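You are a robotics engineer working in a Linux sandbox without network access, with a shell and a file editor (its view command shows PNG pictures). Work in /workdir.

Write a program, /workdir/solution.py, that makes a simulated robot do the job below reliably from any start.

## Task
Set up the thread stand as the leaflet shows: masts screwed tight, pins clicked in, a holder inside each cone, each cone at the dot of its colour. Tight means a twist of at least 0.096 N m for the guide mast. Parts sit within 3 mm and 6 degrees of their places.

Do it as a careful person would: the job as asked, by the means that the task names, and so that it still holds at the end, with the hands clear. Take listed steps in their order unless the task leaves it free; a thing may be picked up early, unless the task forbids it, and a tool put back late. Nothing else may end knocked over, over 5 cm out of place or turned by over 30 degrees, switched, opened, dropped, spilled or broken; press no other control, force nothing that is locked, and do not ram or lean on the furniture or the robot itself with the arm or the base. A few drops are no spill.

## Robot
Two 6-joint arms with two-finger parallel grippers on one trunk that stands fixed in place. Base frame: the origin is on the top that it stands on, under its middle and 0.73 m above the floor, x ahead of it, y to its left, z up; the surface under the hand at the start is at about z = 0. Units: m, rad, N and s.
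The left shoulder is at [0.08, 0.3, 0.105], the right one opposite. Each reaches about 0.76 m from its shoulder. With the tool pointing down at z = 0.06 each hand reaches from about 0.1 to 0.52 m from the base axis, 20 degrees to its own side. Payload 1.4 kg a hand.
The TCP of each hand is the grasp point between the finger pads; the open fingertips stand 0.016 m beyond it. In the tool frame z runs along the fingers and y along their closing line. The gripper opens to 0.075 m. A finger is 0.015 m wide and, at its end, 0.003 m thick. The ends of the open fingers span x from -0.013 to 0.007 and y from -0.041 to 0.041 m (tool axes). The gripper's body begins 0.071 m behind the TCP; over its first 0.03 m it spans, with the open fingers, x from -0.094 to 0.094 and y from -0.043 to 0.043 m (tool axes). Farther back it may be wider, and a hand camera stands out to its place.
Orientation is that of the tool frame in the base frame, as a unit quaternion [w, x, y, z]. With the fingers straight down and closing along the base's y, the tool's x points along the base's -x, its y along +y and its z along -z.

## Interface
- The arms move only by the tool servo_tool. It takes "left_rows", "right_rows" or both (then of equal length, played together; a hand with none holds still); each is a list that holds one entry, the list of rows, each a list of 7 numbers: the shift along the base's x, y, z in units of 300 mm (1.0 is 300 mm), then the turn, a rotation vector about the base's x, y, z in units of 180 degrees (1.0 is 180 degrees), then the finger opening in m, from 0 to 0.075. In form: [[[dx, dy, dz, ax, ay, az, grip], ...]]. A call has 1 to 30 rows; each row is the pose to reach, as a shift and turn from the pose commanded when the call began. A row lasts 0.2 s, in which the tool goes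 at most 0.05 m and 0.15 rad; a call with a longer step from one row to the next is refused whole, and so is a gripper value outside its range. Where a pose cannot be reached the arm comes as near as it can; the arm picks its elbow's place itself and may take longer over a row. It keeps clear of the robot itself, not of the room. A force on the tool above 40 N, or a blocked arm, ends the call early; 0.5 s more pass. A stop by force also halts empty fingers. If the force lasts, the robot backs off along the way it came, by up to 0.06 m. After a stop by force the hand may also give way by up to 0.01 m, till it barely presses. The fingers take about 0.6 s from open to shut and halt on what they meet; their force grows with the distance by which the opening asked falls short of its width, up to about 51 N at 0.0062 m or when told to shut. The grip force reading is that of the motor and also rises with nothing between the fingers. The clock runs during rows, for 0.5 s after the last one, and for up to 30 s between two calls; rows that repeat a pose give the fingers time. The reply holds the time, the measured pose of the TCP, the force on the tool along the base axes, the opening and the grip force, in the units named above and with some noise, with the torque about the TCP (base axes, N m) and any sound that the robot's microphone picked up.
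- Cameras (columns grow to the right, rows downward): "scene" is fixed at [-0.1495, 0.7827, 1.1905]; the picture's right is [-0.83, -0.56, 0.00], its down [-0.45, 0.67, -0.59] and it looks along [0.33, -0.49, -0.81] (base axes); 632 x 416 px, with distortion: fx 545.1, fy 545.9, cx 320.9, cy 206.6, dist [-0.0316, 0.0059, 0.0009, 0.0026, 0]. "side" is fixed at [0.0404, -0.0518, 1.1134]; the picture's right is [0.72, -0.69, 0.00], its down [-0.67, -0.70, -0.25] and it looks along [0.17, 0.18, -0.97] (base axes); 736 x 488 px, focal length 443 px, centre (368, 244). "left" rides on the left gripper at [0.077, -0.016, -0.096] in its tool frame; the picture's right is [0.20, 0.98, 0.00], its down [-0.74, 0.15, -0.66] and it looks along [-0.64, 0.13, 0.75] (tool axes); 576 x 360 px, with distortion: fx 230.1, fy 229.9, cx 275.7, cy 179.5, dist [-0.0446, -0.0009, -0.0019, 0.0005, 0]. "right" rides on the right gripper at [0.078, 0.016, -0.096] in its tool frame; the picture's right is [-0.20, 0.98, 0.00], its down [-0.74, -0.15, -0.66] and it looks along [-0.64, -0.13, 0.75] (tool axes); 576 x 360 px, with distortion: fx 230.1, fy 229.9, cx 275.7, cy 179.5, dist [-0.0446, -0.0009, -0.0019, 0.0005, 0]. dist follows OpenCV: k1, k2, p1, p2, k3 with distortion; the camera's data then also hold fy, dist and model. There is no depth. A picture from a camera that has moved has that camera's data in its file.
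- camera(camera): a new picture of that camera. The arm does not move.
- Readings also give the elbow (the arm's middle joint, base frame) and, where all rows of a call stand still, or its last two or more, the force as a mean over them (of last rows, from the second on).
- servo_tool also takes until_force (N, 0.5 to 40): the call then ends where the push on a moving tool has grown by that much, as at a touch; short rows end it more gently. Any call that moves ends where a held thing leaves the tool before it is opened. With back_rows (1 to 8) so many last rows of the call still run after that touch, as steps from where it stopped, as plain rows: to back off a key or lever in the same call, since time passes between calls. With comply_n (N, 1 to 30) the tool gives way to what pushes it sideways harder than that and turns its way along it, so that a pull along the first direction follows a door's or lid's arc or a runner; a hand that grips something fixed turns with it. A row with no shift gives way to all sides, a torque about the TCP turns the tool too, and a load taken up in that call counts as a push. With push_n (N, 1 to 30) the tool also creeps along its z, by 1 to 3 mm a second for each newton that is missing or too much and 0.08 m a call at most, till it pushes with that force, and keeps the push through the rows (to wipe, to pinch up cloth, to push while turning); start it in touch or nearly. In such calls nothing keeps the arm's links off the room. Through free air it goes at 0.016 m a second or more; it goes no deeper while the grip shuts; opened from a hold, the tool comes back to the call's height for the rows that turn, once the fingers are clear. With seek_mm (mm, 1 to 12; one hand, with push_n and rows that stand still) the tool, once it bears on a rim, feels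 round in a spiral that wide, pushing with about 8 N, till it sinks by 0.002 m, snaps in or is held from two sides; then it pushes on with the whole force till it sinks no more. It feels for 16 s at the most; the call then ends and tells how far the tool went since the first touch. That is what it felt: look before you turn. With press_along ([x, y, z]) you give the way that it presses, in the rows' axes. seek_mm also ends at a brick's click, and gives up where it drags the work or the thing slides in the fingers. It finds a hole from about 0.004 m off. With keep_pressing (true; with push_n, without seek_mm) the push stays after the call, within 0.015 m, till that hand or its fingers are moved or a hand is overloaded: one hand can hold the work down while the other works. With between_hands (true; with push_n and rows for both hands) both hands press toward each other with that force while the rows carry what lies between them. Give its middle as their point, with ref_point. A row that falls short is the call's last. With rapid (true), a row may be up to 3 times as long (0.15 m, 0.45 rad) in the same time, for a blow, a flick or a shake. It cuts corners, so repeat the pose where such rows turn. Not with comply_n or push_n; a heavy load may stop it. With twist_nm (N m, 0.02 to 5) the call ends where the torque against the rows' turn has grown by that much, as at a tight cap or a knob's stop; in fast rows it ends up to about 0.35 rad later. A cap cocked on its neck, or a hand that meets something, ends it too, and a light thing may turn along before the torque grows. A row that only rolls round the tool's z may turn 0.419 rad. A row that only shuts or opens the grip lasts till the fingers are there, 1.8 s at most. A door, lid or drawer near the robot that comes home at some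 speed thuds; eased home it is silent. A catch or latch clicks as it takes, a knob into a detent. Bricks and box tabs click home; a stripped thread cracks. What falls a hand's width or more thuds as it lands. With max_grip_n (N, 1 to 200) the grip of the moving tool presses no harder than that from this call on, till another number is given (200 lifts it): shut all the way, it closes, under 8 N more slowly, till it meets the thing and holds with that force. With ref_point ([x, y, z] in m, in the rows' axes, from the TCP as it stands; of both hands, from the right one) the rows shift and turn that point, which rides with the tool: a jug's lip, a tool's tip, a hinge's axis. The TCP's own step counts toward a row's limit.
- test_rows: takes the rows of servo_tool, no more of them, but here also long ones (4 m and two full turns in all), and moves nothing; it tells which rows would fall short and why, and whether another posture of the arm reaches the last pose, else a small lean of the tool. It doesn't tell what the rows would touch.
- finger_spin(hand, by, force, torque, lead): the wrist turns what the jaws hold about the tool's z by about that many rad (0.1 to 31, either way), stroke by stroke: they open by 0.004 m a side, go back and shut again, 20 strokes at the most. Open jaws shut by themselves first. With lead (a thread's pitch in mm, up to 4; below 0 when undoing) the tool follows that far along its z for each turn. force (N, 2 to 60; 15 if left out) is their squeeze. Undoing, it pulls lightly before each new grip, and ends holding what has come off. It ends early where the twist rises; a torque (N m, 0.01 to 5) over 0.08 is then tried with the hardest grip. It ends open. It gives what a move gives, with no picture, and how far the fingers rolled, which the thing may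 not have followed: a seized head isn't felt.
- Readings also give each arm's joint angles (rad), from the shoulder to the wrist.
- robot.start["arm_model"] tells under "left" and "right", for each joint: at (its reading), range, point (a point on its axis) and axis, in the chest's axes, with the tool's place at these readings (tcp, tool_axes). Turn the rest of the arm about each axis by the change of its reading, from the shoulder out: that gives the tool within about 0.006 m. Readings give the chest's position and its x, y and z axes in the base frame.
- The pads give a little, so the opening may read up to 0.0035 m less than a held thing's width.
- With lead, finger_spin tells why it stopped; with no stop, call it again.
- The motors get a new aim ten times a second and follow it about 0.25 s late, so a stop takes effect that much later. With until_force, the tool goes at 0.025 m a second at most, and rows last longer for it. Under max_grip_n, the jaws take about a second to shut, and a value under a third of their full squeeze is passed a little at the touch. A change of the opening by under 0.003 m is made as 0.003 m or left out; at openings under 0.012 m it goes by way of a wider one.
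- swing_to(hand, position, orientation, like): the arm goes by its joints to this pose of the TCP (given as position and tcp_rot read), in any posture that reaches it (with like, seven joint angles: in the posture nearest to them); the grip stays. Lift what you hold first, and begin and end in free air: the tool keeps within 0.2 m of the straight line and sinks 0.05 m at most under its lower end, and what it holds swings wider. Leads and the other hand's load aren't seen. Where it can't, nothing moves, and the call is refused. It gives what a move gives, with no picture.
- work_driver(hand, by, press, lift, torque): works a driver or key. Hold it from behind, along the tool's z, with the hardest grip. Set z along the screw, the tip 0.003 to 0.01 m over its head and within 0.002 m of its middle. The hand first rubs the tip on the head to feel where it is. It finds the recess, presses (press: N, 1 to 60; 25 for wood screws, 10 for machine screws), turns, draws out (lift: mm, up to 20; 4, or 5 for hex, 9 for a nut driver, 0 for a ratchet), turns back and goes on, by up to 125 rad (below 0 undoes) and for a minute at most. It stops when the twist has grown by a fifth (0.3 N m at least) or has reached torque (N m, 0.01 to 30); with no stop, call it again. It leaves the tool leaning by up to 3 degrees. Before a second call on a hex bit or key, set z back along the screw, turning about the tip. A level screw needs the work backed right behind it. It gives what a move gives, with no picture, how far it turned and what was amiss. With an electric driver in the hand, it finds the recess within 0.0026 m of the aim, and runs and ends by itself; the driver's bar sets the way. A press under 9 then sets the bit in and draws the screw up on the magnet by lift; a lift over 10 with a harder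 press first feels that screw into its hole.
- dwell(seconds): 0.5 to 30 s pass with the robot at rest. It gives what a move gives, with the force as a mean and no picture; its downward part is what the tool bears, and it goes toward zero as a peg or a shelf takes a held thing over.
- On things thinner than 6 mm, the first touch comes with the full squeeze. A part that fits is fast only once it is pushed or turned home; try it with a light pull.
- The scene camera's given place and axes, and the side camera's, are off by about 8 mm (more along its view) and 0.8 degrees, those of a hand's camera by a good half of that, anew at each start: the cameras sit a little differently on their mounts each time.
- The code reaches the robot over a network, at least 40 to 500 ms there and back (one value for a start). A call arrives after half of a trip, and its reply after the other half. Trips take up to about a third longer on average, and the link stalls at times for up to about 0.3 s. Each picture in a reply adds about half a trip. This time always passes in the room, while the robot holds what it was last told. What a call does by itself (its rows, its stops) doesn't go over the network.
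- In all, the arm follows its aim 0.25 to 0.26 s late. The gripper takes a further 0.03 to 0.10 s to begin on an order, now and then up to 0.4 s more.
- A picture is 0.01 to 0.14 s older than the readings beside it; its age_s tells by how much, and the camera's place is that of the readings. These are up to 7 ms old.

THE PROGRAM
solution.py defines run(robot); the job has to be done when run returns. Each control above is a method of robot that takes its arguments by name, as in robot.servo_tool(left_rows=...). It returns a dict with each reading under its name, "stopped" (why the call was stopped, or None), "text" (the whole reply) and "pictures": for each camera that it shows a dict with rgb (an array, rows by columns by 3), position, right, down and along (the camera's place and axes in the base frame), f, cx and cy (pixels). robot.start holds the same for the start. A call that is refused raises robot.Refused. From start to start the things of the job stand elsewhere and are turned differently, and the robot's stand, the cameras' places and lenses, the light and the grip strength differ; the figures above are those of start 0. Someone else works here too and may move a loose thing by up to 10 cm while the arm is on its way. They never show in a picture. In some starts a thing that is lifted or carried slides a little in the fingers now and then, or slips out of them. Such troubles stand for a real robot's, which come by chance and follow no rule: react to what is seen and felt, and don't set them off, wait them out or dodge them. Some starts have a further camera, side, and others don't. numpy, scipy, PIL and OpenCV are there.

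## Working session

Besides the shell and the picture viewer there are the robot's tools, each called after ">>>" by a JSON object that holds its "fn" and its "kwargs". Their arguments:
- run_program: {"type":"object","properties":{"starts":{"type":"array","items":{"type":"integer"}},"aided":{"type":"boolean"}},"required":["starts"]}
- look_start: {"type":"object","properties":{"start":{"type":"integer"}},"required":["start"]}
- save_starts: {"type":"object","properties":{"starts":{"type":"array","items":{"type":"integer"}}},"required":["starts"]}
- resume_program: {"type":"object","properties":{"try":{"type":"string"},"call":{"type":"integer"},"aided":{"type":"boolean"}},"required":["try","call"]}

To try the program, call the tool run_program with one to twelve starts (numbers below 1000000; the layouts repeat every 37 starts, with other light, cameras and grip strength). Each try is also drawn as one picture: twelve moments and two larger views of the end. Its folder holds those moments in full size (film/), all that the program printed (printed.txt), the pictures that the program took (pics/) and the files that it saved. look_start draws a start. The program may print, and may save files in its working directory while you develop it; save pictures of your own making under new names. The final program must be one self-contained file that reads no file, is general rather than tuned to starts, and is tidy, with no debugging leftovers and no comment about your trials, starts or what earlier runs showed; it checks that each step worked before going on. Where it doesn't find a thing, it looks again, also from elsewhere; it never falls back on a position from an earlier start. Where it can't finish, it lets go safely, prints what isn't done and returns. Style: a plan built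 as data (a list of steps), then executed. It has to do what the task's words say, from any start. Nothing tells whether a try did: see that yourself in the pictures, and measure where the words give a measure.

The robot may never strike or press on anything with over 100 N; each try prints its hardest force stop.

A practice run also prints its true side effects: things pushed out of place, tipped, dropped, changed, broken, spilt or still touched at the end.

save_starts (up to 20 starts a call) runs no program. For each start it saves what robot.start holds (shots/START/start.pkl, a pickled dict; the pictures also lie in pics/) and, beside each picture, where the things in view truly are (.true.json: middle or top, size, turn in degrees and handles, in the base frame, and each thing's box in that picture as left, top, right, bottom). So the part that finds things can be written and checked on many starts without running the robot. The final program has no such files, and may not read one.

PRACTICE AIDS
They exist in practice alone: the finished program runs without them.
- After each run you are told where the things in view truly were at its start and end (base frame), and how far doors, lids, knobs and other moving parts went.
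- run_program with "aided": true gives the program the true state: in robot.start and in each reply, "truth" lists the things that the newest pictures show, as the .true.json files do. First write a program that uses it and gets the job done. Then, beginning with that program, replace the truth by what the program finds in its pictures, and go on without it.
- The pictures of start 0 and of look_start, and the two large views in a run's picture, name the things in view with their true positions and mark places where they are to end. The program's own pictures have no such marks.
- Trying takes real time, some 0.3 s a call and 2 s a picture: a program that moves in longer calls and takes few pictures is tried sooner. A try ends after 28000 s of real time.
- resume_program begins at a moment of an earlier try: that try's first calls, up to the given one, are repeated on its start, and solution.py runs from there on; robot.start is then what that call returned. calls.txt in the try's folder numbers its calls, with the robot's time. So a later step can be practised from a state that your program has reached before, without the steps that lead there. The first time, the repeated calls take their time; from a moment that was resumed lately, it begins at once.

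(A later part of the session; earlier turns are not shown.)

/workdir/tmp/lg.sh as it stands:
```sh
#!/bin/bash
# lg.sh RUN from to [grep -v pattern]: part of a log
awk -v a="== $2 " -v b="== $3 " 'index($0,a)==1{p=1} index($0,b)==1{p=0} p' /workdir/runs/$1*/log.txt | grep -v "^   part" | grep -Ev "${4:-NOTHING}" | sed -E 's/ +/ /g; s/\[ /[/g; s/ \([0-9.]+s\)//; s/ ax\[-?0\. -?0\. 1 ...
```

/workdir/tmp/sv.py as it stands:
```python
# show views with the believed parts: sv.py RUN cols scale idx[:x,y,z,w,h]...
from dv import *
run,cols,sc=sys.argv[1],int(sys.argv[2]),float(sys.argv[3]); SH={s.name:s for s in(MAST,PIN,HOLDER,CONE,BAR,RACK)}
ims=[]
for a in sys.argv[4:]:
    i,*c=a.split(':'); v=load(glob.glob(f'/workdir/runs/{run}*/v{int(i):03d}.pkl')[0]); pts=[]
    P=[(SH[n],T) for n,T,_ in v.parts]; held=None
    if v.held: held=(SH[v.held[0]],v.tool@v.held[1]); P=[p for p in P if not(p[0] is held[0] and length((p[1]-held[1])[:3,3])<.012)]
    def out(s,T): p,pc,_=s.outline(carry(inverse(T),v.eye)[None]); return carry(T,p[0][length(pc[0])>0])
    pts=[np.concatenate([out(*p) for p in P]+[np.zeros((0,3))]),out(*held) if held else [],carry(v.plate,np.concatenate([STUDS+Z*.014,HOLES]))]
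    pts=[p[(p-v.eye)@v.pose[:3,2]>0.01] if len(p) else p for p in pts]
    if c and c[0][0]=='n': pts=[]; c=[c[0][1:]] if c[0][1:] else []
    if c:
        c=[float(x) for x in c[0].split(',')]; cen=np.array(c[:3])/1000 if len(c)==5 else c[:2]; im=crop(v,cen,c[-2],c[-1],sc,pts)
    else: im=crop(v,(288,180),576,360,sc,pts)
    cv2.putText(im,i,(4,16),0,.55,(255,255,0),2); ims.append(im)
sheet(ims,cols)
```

View /workdir/tmp/m.png

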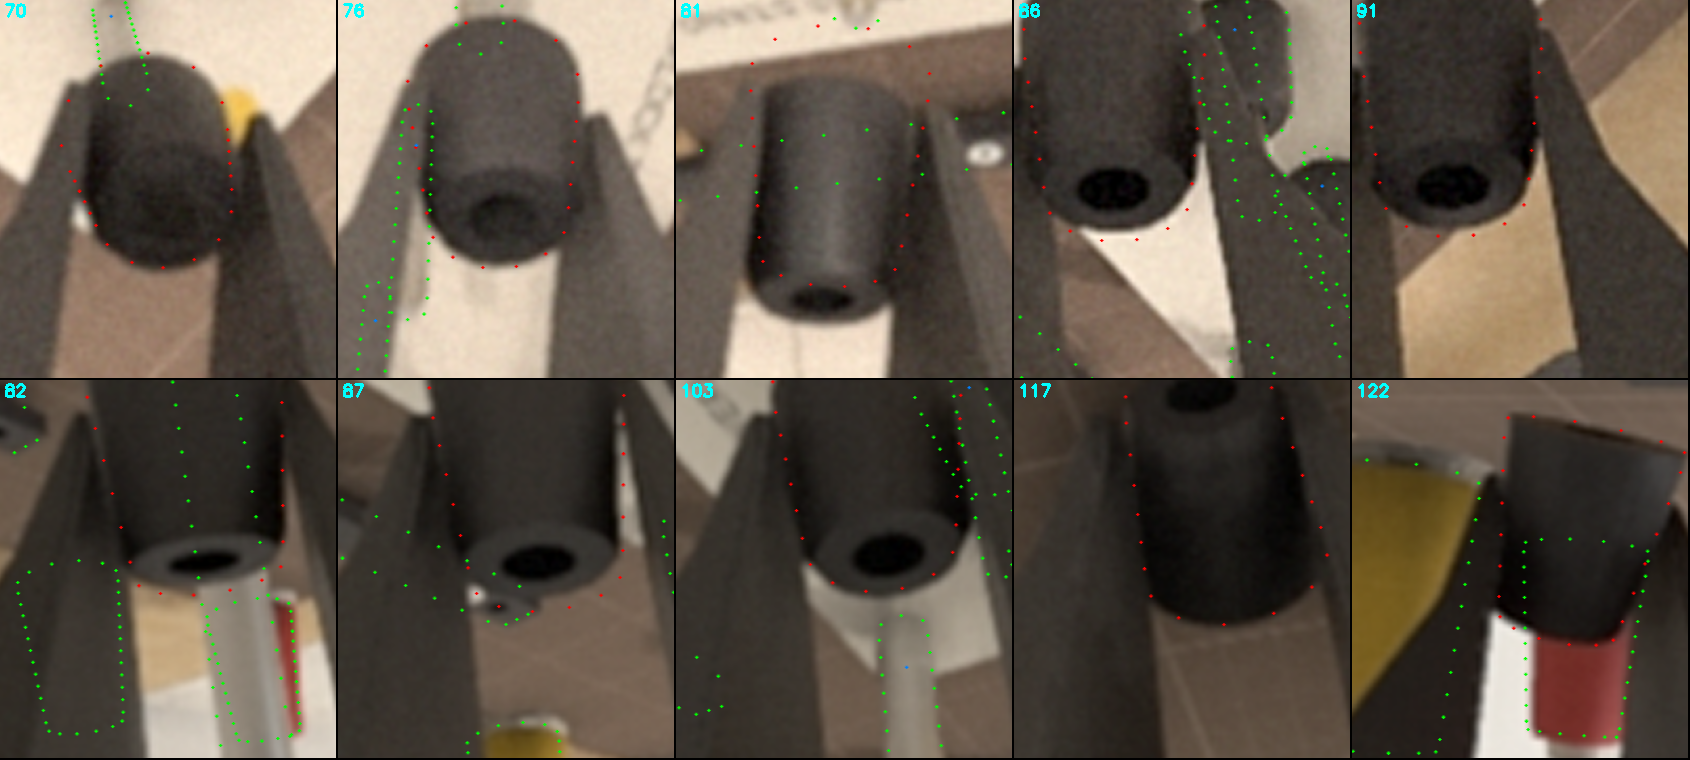

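```bash
cd /workdir; tmp/lg.sh 031_start25 10 11 | head -18 | cut -c1-90; tmp/lg.sh 031_start25 18 19 | grep -v "peck foot" | cut -c1-110;  tmp/lg.sh 031_start25 18 19 | grep "peck foot" | sed -n '1,4p;24,30p'; cd tmp; python3 sv.py 031_start25 4 3 79:285,160,130,130 80:285,160,130,130 81:285,160,130,130 82:285,160,130,130
```

```text
== 10 put a holder on its pin (3 of 5) call 438 t968 real 1189 cpu 51
 first_leg -> left lean 20 at [0. 0. 20.] to [283.4 145.5 27. ] goal
 [438 t968] inspect holder[199. -176.8 9. ] s0.72
 v78 l t972 eye [166 -21 165] doubt 2>2.0 plate 0/0 mat 140/172 
 refind -> True holder[199.9 -179.7 9. ] s0.72
 inspect -> 1 holder[199.9 -179.7 9. ] s1.00
 first_leg -> left lean 20 at [0. 0. 20.] to [283.4 145.5 27. ] goal
 [440 t972] pick left holder[199.9 -179.7 9. ] s1.00
 v79 l t976 eye [147 -66 124] doubt 2>2.1 plate 0/0 mat 147/178 
 watch -> holder[201.1 -179.6 9. ] s1.00
 v80 l t977 eye [151 -77 93] doubt 2>2.2 plate 0/0 mat 100/134 
 watch -> holder[200.1 -176.1 9. ] s1.00
 settle -> 1.5
 close -> w 23.2 of 20.3
 pick -> foot[2.5 0. 22.2] ax[-32.7 0. -94.5] w23.2
 [448 t982] put left
 [449 t988] regard foot[2.5 0. 22.2] ax[-32.7 0. -94.5] w23.2
 v81 l t988 eye [174 184 181] doubt 2>1.2 plate 154/210 mat 157/243 
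== 18 put the guide bar on the masts (1 of 1) call 595 t1230 real 1573 cpu 66
 first_leg -> left lean -24 at [2. 0. 8.6] to [337.3 144.1 162. ] goal
 [595 t1230] inspect guide bar[415.8 141.5 16.3] s0.84
 v119 l t1234 eye [263 153 243] doubt 1>1.1 plate 119/135 mat 219/253 
 v120 l t1238 eye [353 -9 239] doubt 1>1.7 plate 0/12 mat 206/222 
 refind -> True guide bar[416.1 141.6 16.2] s0.84
 inspect -> 2 guide bar[416.1 141.6 16.2] s1.00
 first_leg -> left lean -24 at [2. 0. 8.6] to [337.3 144.1 162. ] goal
 [599 t1238] pick left guide bar[416.1 141.6 16.2] s1.00
 v121 l t1243 eye [437 118 166] doubt 1>2.0 plate 13/72 mat 62/62 
 watch -> guide bar[415.5 141.5 17.1] s1.00
 v122 l t1245 eye [434 106 146] doubt 2>1.9 plate 16/51 mat 51/52 
 watch -> guide bar[415.3 141.1 17.3] s1.00
 settle -> 1.1
 close -> w 15.4 of 16.0
 pick -> foot[-3.2 0. 10.5] ax[-91.3 -0. -40.9] w15.4
 [607 t1248] put left
 [608 t1252] regard foot[-3.2 0. 10.5] ax[-91.3 -0. -40.9] w15.4
 v123 l t1252 eye [359 110 316] doubt 1>1.7 plate 42/48 mat 212/216 
 regard -> foot[4.3 0.7 18.5] ax[-88.6 -1.9 -46.4] w15.4
 glide foot [43. -3.9 146.9] aim [42.4 -2. 133. ] F [1.8, 3.3, 12.0]
 glide foot [43.4 -2.9 145.8] aim [41.6 -1.4 133. ] F [2.2, 1.7, 13.5]
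 glide foot [43.3 -2.8 145.4] aim [42.8 -2.9 133. ] F [-1.5, 3.3, 15.1]
 glide foot [42.4 7.1 145.3] aim [42.5 8.5 133. ] F [1.2, 1.9, 11.8]
 glide foot [41.7 8.1 139.1] aim [41.7 9.1 133. ] F [2.0, 1.6, 11.3]
 glide foot [41.6 8.3 138.6] aim [42.8 7.6 133. ] F [-1.5, 2.2, 12.0]
 glide foot [42.5 9. 140. ] aim [41.7 9.7 133. ] F [3.5, -1.4, 4.9]
 glide foot [42.2 9.6 139.4] aim [40.9 10.3 133. ] F [0.6, -1.1, 9.9]
 glide foot [42.3 9.3 138.6] aim [42. 8.8 133. ] F [0.0, 0.7, 14.1]
 glide foot [41.1 6.7 140.3] aim [40.8 6.4 133. ] F [3.4, 3.1, 5.4]
 glide foot [41.2 7.1 139.3] aim [39.9 7. 133. ] F [1.8, 2.2, 10.8]
 glide foot [41.2 7.4 138.8] aim [41.1 5.4 133. ] F [-0.4, 4.0, 12.3]
!!! put the guide bar on the masts (1 of 1): the guide bar does not find its seat
 [646 t1314] put left
 [647 t1315] regard foot[4.3 0.7 18.5] ax[-88.6 -1.9 -46.4] w15.4
 v124 l t1315 eye [359 128 325] doubt 2>1.7 plate 50/61 mat 211/218 
 regard -> foot[3. 0.6 20.6] ax[-87.9 0.5 -47.6] w15.4
 glide foot [42.5 -7.3 144.5] aim [41.9 -4.1 133. ] F [3.8, 2.8, 5.7]
 glide foot [42.5 -6.7 143.3] aim [41.1 -3.6 133. ] F [-1.7, 0.0, 7.6]
 glide foot [42.3 -6.5 143. ] aim [42.2 -5.1 133. ] F [-0.9, 1.7, 11.4]
 glide foot [43.5 -1.6 144.3] aim [43.5 2.7 133. ] F [2.6, 1.6, 10.6]
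 glide foot [43.3 -1.2 143.4] aim [42.6 3.2 133. ] F [1.2, 2.4, 14.0]
 glide foot [43.3 -1.2 143. ] aim [43.8 1.7 133. ] F [-2.2, 3.4, 14.6]
 glide foot [40.9 -2.8 144. ] aim [41. 0.1 133. ] F [1.0, 2.4, 10.9]
 glide foot [40.8 -2.2 143.2] aim [40.2 0.7 133. ] F [1.5, 2.4, 12.5]
 glide foot [40.8 -2.1 142.8] aim [41.3 -0.8 133. ] F [-0.3, 4.1, 16.9]
 glide foot [43. -2.5 144.2] aim [43. 0. 133.] F [1.7, 3.8, 12.1]
 glide foot [42.9 -1.8 143.4] aim [42.2 0.6 133. ] F [0.1, 2.3, 11.5]
 glide foot [42.9 -1.8 143. ] aim [43.3 -0.9 133. ] F [-1.0, 2.9, 13.8]
 glide foot [39.9 -3.6 144.1] aim [39.5 -2.1 133. ] F [1.5, 3.3, 11.4]
 glide foot [40.3 -2.7 143.2] aim [38.7 -1.5 133. ] F [1.0, 2.7, 13.6]
 glide foot [40.3 -2.6 142.9] aim [39.8 -3.1 133. ] F [0.1, 3.4, 15.8]
 glide foot [39.8 -0.7 144.3] aim [39.8 2.3 133. ] F [0.5, 2.5, 10.1]
 glide foot [39.8 -0.1 143.3] aim [39. 2.8 133. ] F [1.6, 2.0, 13.9]
 glide foot [39.8 0. 142.9] aim [40.1 1.3 133. ] F [0.7, 1.9, 16.7]
 glide foot [44. -4.5 144.5] aim [43.7 -3.5 133. ] F [4.1, 3.5, 8.3]
 glide foot [44.3 -3.9 143.4] aim [42.8 -2.9 133. ] F [0.0, 4.3, 12.5]
 glide foot [44.1 -3.8 143. ] aim [44. -4.4 133. ] F [-0.2, 4.0, 14.5]
 glide foot [41.1 8.6 137.7] aim [41.6 9.6 133. ] F [3.6, -3.2, 5.7]
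 glide foot [41. 9.2 136.9] aim [40.8 10.2 133. ] F [0.9, -1.3, 9.3]
 put -> off [-0.7 9.2 1.9] 1.9] [-0.6 -0.8 -0.2]
 [684 t1367] release off [-0.7 9.2 1.9]
 v125 l t1370 eye [360 155 323] doubt 2>1.7 plate 54/88 mat 185/188 
 refind -> True guide bar[335.5 152.9 159.9] s1.00
 peck foot [43.8 2.6 152.2] aim [42. 0. 144.5] F [4.1, -1.6, 5.4]
 peck foot [41.1 -0.4 149.2] aim [41.3 -1.1 144.5] F [4.2, -0.2, 5.4]
 peck foot [41.5 1.6 148.8] aim [42.1 -0.6 144.5] F [3.6, -1.8, 5.3]
 peck foot [42.4 -1.3 147. ] aim [42.8 -1.9 143.7] F [3.9, 1.3, 5.6]
 peck foot [41.2 6.4 142.4] aim [41.2 4. 142. ] F [4.0, 2.9, 3.9]
 peck foot [41.9 -4.1 147.1] aim [42. -0. 144.5] F [3.9, 1.6, 3.0]
 peck foot [43.4 1.8 147.7] aim [42. 1.7 144.5] F [4.6, -0.7, 4.4]
 peck foot [41.2 -0.3 145.7] aim [41.5 0.7 142.2] F [3.8, 0.6, 3.9]
 peck foot [43.1 -0.5 145.1] aim [42.3 0.7 142. ] F [4.8, 0.1, 3.9]
 peck foot [41.4 2.1 146.1] aim [41. 2.3 142. ] F [3.9, 0.2, 3.2]
 peck foot [41.2 -3.7 146.4] aim [41.3 -1.1 142. ] F [4.4, 0.3, 2.9]
```

View /workdir/tmp/m.png

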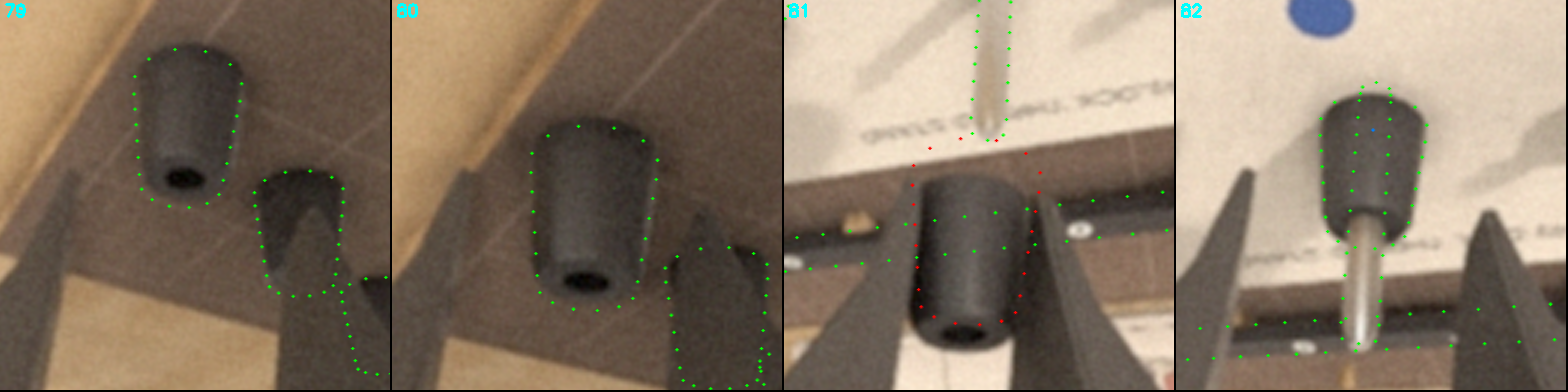

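```bash
cd /workdir; wc -l src/*.py tmp/dev.py tmp/trace.py
```

```text
   117 src/a_head.py
    87 src/b_kin.py
   130 src/c_view.py
   472 src/d_model.py
   352 src/e_parts.py
   225 src/f_plan.py
   177 src/g_arm.py
   164 src/h_grasp.py
   136 src/i_look.py
   136 src/j_stock.py
   224 src/k_skills.py
   130 src/l_job.py
    90 tmp/dev.py
    22 tmp/trace.py
  2462 total
```

```bash
cd /workdir; cat src/a_head.py src/b_kin.py src/c_view.py
```

```text
"""Sets up the thread stand: masts, pins, holders, cones and guide bar.

The arms' own readings are a few degrees off, so every picture of a hand's camera is
matched against the base plate, the grid of the mat and the hand's fingertips, and a
filter learns from that where the hands truly are. The parts are found in the same
pictures. The job is a list of steps; each is checked before the next one begins.
Units: m, rad, N.
"""
import copy
import functools
import itertools
from dataclasses import dataclass

import cv2
import numpy as np
from scipy.sparse.csgraph import dijkstra
from scipy.spatial.transform import Rotation

HANDS = {"left": 1, "right": -1}
X, Y, Z = np.eye(3)
MM = 0.001


class Trouble(Exception):
    """An attempt did not work out; the step may be tried again."""


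# ---------------------------------------------------------------- geometry

def unit(v):
    return v / np.maximum(np.linalg.norm(v, axis=-1, keepdims=True), 1e-12)


def length(v):
    return np.linalg.norm(v, axis=-1)


def dot(a, b):
    return np.sum(a * b, axis=-1)


def frame(position=(0, 0, 0), rotation=np.eye(3)):
    """A 4 x 4 pose, or a stack of them."""
    position, rotation = np.asarray(position, float), np.asarray(rotation, float)
    pose = np.zeros(np.broadcast_shapes(position.shape[:-1], rotation.shape[:-2]) + (4, 4))
    pose[..., :3, :3], pose[..., :3, 3], pose[..., 3, 3] = rotation, position, 1
    return pose


def turn(axis, angle):
    """The pose turned by angle about the coordinate axis 0, 1 or 2."""
    pose = frame(np.zeros(np.shape(angle) + (3,)))
    i, j = (axis + 1) % 3, (axis + 2) % 3
    pose[..., i, i] = pose[..., j, j] = np.cos(angle)
    pose[..., j, i] = np.sin(angle)
    pose[..., i, j] = -pose[..., j, i]
    return pose


def inverse(pose):
    back = np.swapaxes(pose[..., :3, :3], -1, -2)
    return frame(-(back @ pose[..., :3, 3:])[..., 0], back)


def carry(pose, points):
    """Points given in the pose's own axes, in the outer frame."""
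    return np.asarray(points, float) @ np.swapaxes(pose[..., :3, :3], -1, -2) + (
        pose[..., :3, 3] if np.ndim(points) == 1 else pose[..., None, :3, 3])


def twist(start, end):
    """The shift and the rotation vector that lead from one pose to another."""
    spin = Rotation.from_matrix(end[..., :3, :3] @ np.swapaxes(start[..., :3, :3], -1, -2))
    return np.concatenate([end[..., :3, 3] - start[..., :3, 3], spin.as_rotvec()], -1)


def nudge(pose, step):
    """The pose shifted by step[:3] and turned about its own origin by step[3:]."""
    step = np.asarray(step, float)
    return frame(pose[..., :3, 3] + step[..., :3],
                 Rotation.from_rotvec(step[..., 3:]).as_matrix() @ pose[..., :3, :3])


def moved(pose, shift):
    return frame(pose[..., :3, 3] + shift, pose[..., :3, :3])


def axis_frame(foot, axis):
    """A pose at foot with its z along axis."""
    axis = unit(np.asarray(axis, float))
    side = unit(np.cross(np.where(abs(axis[..., 2:]) > 0.7, Y, Z), axis))
    return frame(foot, np.stack([side, np.cross(axis, side), axis], -1))


def angle_between(a, b):
    return np.arctan2(length(np.cross(a, b)), dot(a, b))


def lattice(*axes):
    """All combinations of the given values, one to a row."""
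    return np.stack(np.meshgrid(*axes, indexing="ij"), -1).reshape(-1, len(axes))


def span(reach, step):
    """Values from -reach to reach, zero among them."""
    count = int(round(reach / step))
    return np.arange(-count, count + 1) * step


def radial(angle):
    return np.stack([np.cos(angle), np.sin(angle), 0 * angle], -1)


def circle(count):
    return radial(np.arange(count) * 2 * np.pi / count)


# ---------------------------------------------------------------- kinematics
# Joints, the same for both arms: yaw, shoulder, elbow, wrist pitch, wrist tilt, roll.

UPPER_ARM, FOREARM, WRIST = 0.264, np.array([0.245, 0, 0.06]), 0.074
SHOULDER_OUT = 0.02
FLANGE = turn(1, np.pi) @ frame([0.044, 0, 0.1662])
LOWEST = np.array([-2.5, -1.53, 0.035, -1.536, -1.53, -2.059])
HIGHEST = np.array([2.5, 2.05, 3.05, 1.536, 1.53, 2.059])
JOINT_AXES = (2, 1, 1, 1, 0, 2)


def arm_root(hand):
    return np.array([0.06, 0.3 * HANDS[hand], 0.105])


def links(hand, q):
    """The frames behind the six joints and the tool's frame, for a stack of postures."""
    q = np.asarray(q, float) - [0, 0, np.pi / 2, np.pi / 2, 0, 0]
    steps = (arm_root(hand), X * SHOULDER_OUT, Z * UPPER_ARM, FOREARM, -Z * WRIST, 0 * Z)
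    pose, frames = np.eye(4), []
    for joint, (step, axis) in enumerate(zip(steps, JOINT_AXES)):
        link = turn(axis, q[..., joint])
        link[..., :3, 3] = step
        pose = pose @ link
        frames.append(pose)
    return np.stack(frames + [pose @ FLANGE], -3)


def forward(hand, q):
    return links(hand, q)[..., 6, :, :]


def posture(hand, tool):
    """The elbow-up joint angles for tool poses; NaN where they are too far away."""
    flange = tool @ inverse(FLANGE)
    wrist = flange[..., :3, 3] - arm_root(hand)
    yaw = np.arctan2(wrist[..., 1], wrist[..., 0])
    m = turn(2, -yaw) @ flange
    tilt = -np.arcsin(np.clip(m[..., 1, 2], -1, 1))
    pitch = np.arctan2(m[..., 0, 2], m[..., 2, 2])
    roll = np.arctan2(m[..., 1, 0], m[..., 1, 1])
    out = length(wrist[..., :2]) - SHOULDER_OUT + WRIST * np.sin(pitch)
    up = wrist[..., 2] + WRIST * np.cos(pitch)
    fore = length(FOREARM)
    with np.errstate(invalid="ignore"):
        bend = np.arccos((out ** 2 + up ** 2 - UPPER_ARM ** 2 - fore ** 2) / (2 * UPPER_ARM * fore))
    shoulder = np.arctan2(out, up) - np.arctan2(fore * np.sin(bend), UPPER_ARM + fore * np.cos(bend))
    elbow = bend + np.arctan2(FOREARM[2], FOREARM[0])
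    return np.stack([yaw, shoulder, elbow, pitch + np.pi - shoulder - elbow, tilt, roll], -1)


def joint_room(q):
    """How far postures are from the nearest joint limit, a stretched elbow counting as one."""
    room = np.minimum(q - LOWEST - [0, 0, 0.5, 0, 0, 0], HIGHEST - q).min(-1)
    return np.nan_to_num(room, nan=-1)


def joint_twists(frames, point):
    """Shift of point and turn per radian of each joint: 6 x 6, a joint to a column."""
    axes = np.stack([frames[..., j, :3, axis] for j, axis in enumerate(JOINT_AXES)], -2)
    shifts = np.cross(axes, point[..., None, :] - frames[..., :6, :3, 3])
    return np.swapaxes(np.concatenate([shifts, axes], -1), -1, -2)


def weight_torques(hand, q, load):
    """The torque of the arm's weight, and of load kg in the hand, about each joint."""
    frames = links(hand, q)
    at = frames[..., :3, 3]
    masses = ((1, (at[..., 1, :] + at[..., 2, :]) / 2, 1.2), (2, (at[..., 2, :] + at[..., 3, :]) / 2, 1.0),
              (3, (at[..., 3, :] + at[..., 4, :]) / 2, 0.45), (4, at[..., 4, :], 0.4),
              (5, at[..., 4, :] + 0.07 * frames[..., 6, :3, 2], 0.7), (5, at[..., 6, :], load))
    return sum(-9.81 * mass * joint_twists(frames, middle)[..., 2, :] * (np.arange(6) <= link)
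               for link, middle, mass in masses)


def read_pose(reply, hand):
    w, *xyz = reply[hand + "_tcp_rot"]
    return frame(reply[hand + "_position"], Rotation.from_quat([*xyz, w]).as_matrix())


def leaning_tool(hand, position, lean=0.0, yaw=0.0):
    """The tool pointing down, leant outward from the arm's root and rolled by yaw."""
    away = np.asarray(position) - arm_root(hand)
    spin = turn(2, np.arctan2(away[1], away[0])) @ turn(1, -lean) @ turn(2, yaw) @ turn(1, np.pi)
    return moved(spin, position)


# ---------------------------------------------------------------- pictures

def chroma(log_rgb):
    """A colour without its brightness, as a complex number: its angle is the hue."""
    return log_rgb @ np.exp(2j * np.pi * np.arange(3) / 3)


class View:
    """One picture with its lens and the pose of its camera.

    depth tells for each pixel how far the sight is free of the things that are known.
    """

    def __init__(self, picture):
        self.raw = np.asarray(picture["rgb"])[..., :3].astype(np.float32)
        self.focal = np.array([picture["f"], picture.get("fy", picture["f"])])
        self.centre = np.array([picture["cx"], picture["cy"]])
        self.dist = np.array(picture.get("dist", np.zeros(5)), float)
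        u, _, v = np.linalg.svd(np.array([picture["right"], picture["down"], picture["along"]]).T)
        self.pose = frame(picture["position"], u @ v)
        self.depth = np.zeros(self.raw.shape[:2], np.float32)
        self.depth[3:-3, 3:-3] = 9
        self.balance(np.percentile(self.raw[::4, ::4].reshape(-1, 3), 95, axis=0))

    def balance(self, white):
        """Scale the colours so that white becomes 1."""
        self.rgb = (self.raw + 2) / (np.asarray(white, np.float32) + 2)
        self.light, self.log_rgb = np.log(self.rgb.mean(2)), np.log(self.rgb)
        self.tint = np.stack([chroma(self.log_rgb).real, chroma(self.log_rgb).imag], -1).astype(np.float32)
        self.likenesses = {}
        self.whiteness = cv2.GaussianBlur(self.rgb.min(2), (0, 0), 0.6)

    @property
    def eye(self):
        return self.pose[:3, 3]

    def project(self, points):
        """Pixels of points; far outside the picture for what the lens does not take in."""
        local = (points - self.eye) @ self.pose[:3, :3]
        depth = np.maximum(local[..., 2], 1e-3)
        x, y = np.clip(local[..., 0] / depth, -2, 2), np.clip(local[..., 1] / depth, -1.5, 1.5)
        k1, k2, p1, p2, k3 = self.dist
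        r2 = x * x + y * y
        radial = 1 + np.minimum(r2, 3) * (k1 + np.minimum(r2, 3) * (k2 + np.minimum(r2, 3) * k3))
        bent = np.stack([x * radial + 2 * p1 * x * y + p2 * (r2 + 2 * x * x),
                         y * radial + 2 * p2 * x * y + p1 * (r2 + 2 * y * y)], -1)
        return bent * self.focal + self.centre

    def rays(self, pixels):
        flat = ((np.asarray(pixels, float) - self.centre) / self.focal).reshape(-1, 1, 2)
        flat = cv2.undistortPoints(flat, np.eye(3), self.dist)[:, 0]
        return unit(np.c_[flat, np.ones(len(flat))] @ self.pose[:3, :3].T)

    def on_level(self, pixels, z):
        """Where the rays of pixels meet the level z."""
        rays = self.rays(pixels)
        return self.eye + rays * ((z - self.eye[2]) / np.minimum(rays[:, 2:], -0.02))

    def gradient(self, points, normals):
        """Pixels that each point moves along its normal in the picture, per metre in space."""
        return np.stack([dot(self.project(points + 1e-5 * step) - self.project(points - 1e-5 * step), normals)
                         for step in (X, Y, Z)], -1) / 2e-5

    def across(self, points, along, toward):
        """Pixels of points on lines, and the lines' normals in the picture on the side of toward."""
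        pixels = self.project(points)
        tangents = unit(self.project(points + 1e-4 * along) - pixels)
        normals = tangents[..., ::-1] * [-1, 1]
        side = np.sign(dot(self.project(points + 1e-4 * toward) - pixels, normals))
        return pixels, normals * side[..., None]

    def sees(self, points):
        return sample(self.depth, self.project(points), cv2.INTER_NEAREST) > length(points - self.eye)

    def hide_hull(self, corners, grow):
        """Leave out the pixels of a convex body close to the camera."""
        hull = cv2.convexHull(np.round(self.project(corners)).astype(np.int32))
        cv2.fillConvexPoly(self.depth, hull, 0)
        cv2.polylines(self.depth, [hull], True, 0, 2 * grow + 1)

    def hide_behind(self, spheres):
        """Leave out what lies behind these spheres."""
        ahead = (spheres[:, :3] - self.eye) @ self.pose[:3, 2]
        spheres, ahead = spheres[ahead > 2 * spheres[:, 3]], ahead[ahead > 2 * spheres[:, 3]]
        ends, depth = length(spheres[:, :3] - self.eye) + 2 * spheres[:, 3], np.full_like(self.depth, 9)
        pixels, sizes = self.project(spheres[:, :3]), self.focal[0] * spheres[:, 3] / ahead
        for i in np.argsort(-ends):
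            cv2.circle(depth, np.round(pixels[i]).astype(int).tolist(), int(sizes[i]), ends[i], -1)
        self.depth = np.minimum(self.depth, depth)


def sample(image, pixels, how=cv2.INTER_LINEAR):
    """The image at any array of pixels, interpolated; zero outside it."""
    pixels = np.asarray(pixels, np.float32)
    count, width = pixels.size // 2, 1024
    rows = np.zeros(((count // width + 1) * width, 2), np.float32)
    rows[:count] = pixels.reshape(-1, 2)
    values = cv2.remap(image, rows.reshape(-1, width, 2), None, how)
    return values.reshape((-1,) + image.shape[2:])[:count].reshape(pixels.shape[:-1] + image.shape[2:])


def profiles(image, pixels, normals, reach, smear=0.0):
    """The image along each normal in quarter pixels, averaged sideways by smear pixels."""
    steps = span(reach, 0.25)[:, None, None] * normals[:, None, None]
    sideways = span(smear, 1.5)[:, None] * (normals[:, ::-1] * [-1, 1])[:, None, None]
    return sample(image, pixels[:, None, None] + steps + sideways).mean(2)


def peaks(response):
    """The offset in pixels and the height of the strongest peak in each profile."""
    offsets = (np.arange(response.shape[1]) - response.shape[1] // 2) * 0.25
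    best, height = response.argmax(1), response.max(1)
    weight = np.clip(response - 0.5 * height[:, None], 0, None) * (abs(offsets - offsets[best, None]) < 2)
    inside = (best > 0) & (best < len(offsets) - 1)
    return weight @ offsets / (weight.sum(1) + 1e-9), height * inside


def find_edges(image, pixels, normals, reach):
    """The steps from bright to dark along the normals: offsets and heights."""
    values = profiles(image, pixels, normals, reach + 0.5)
    return peaks(values[:, :-4] - values[:, 4:])


def find_ridges(image, pixels, normals, reach):
    """The thin bright lines across the normals: offsets and heights."""
    values = profiles(image, pixels, normals, reach + 2, smear=3)
    before, middle, after = values[:, :-16], values[:, 8:-8], values[:, 16:]
    return peaks(middle - (before + after) / 2 - abs(before - after) / 4)
```

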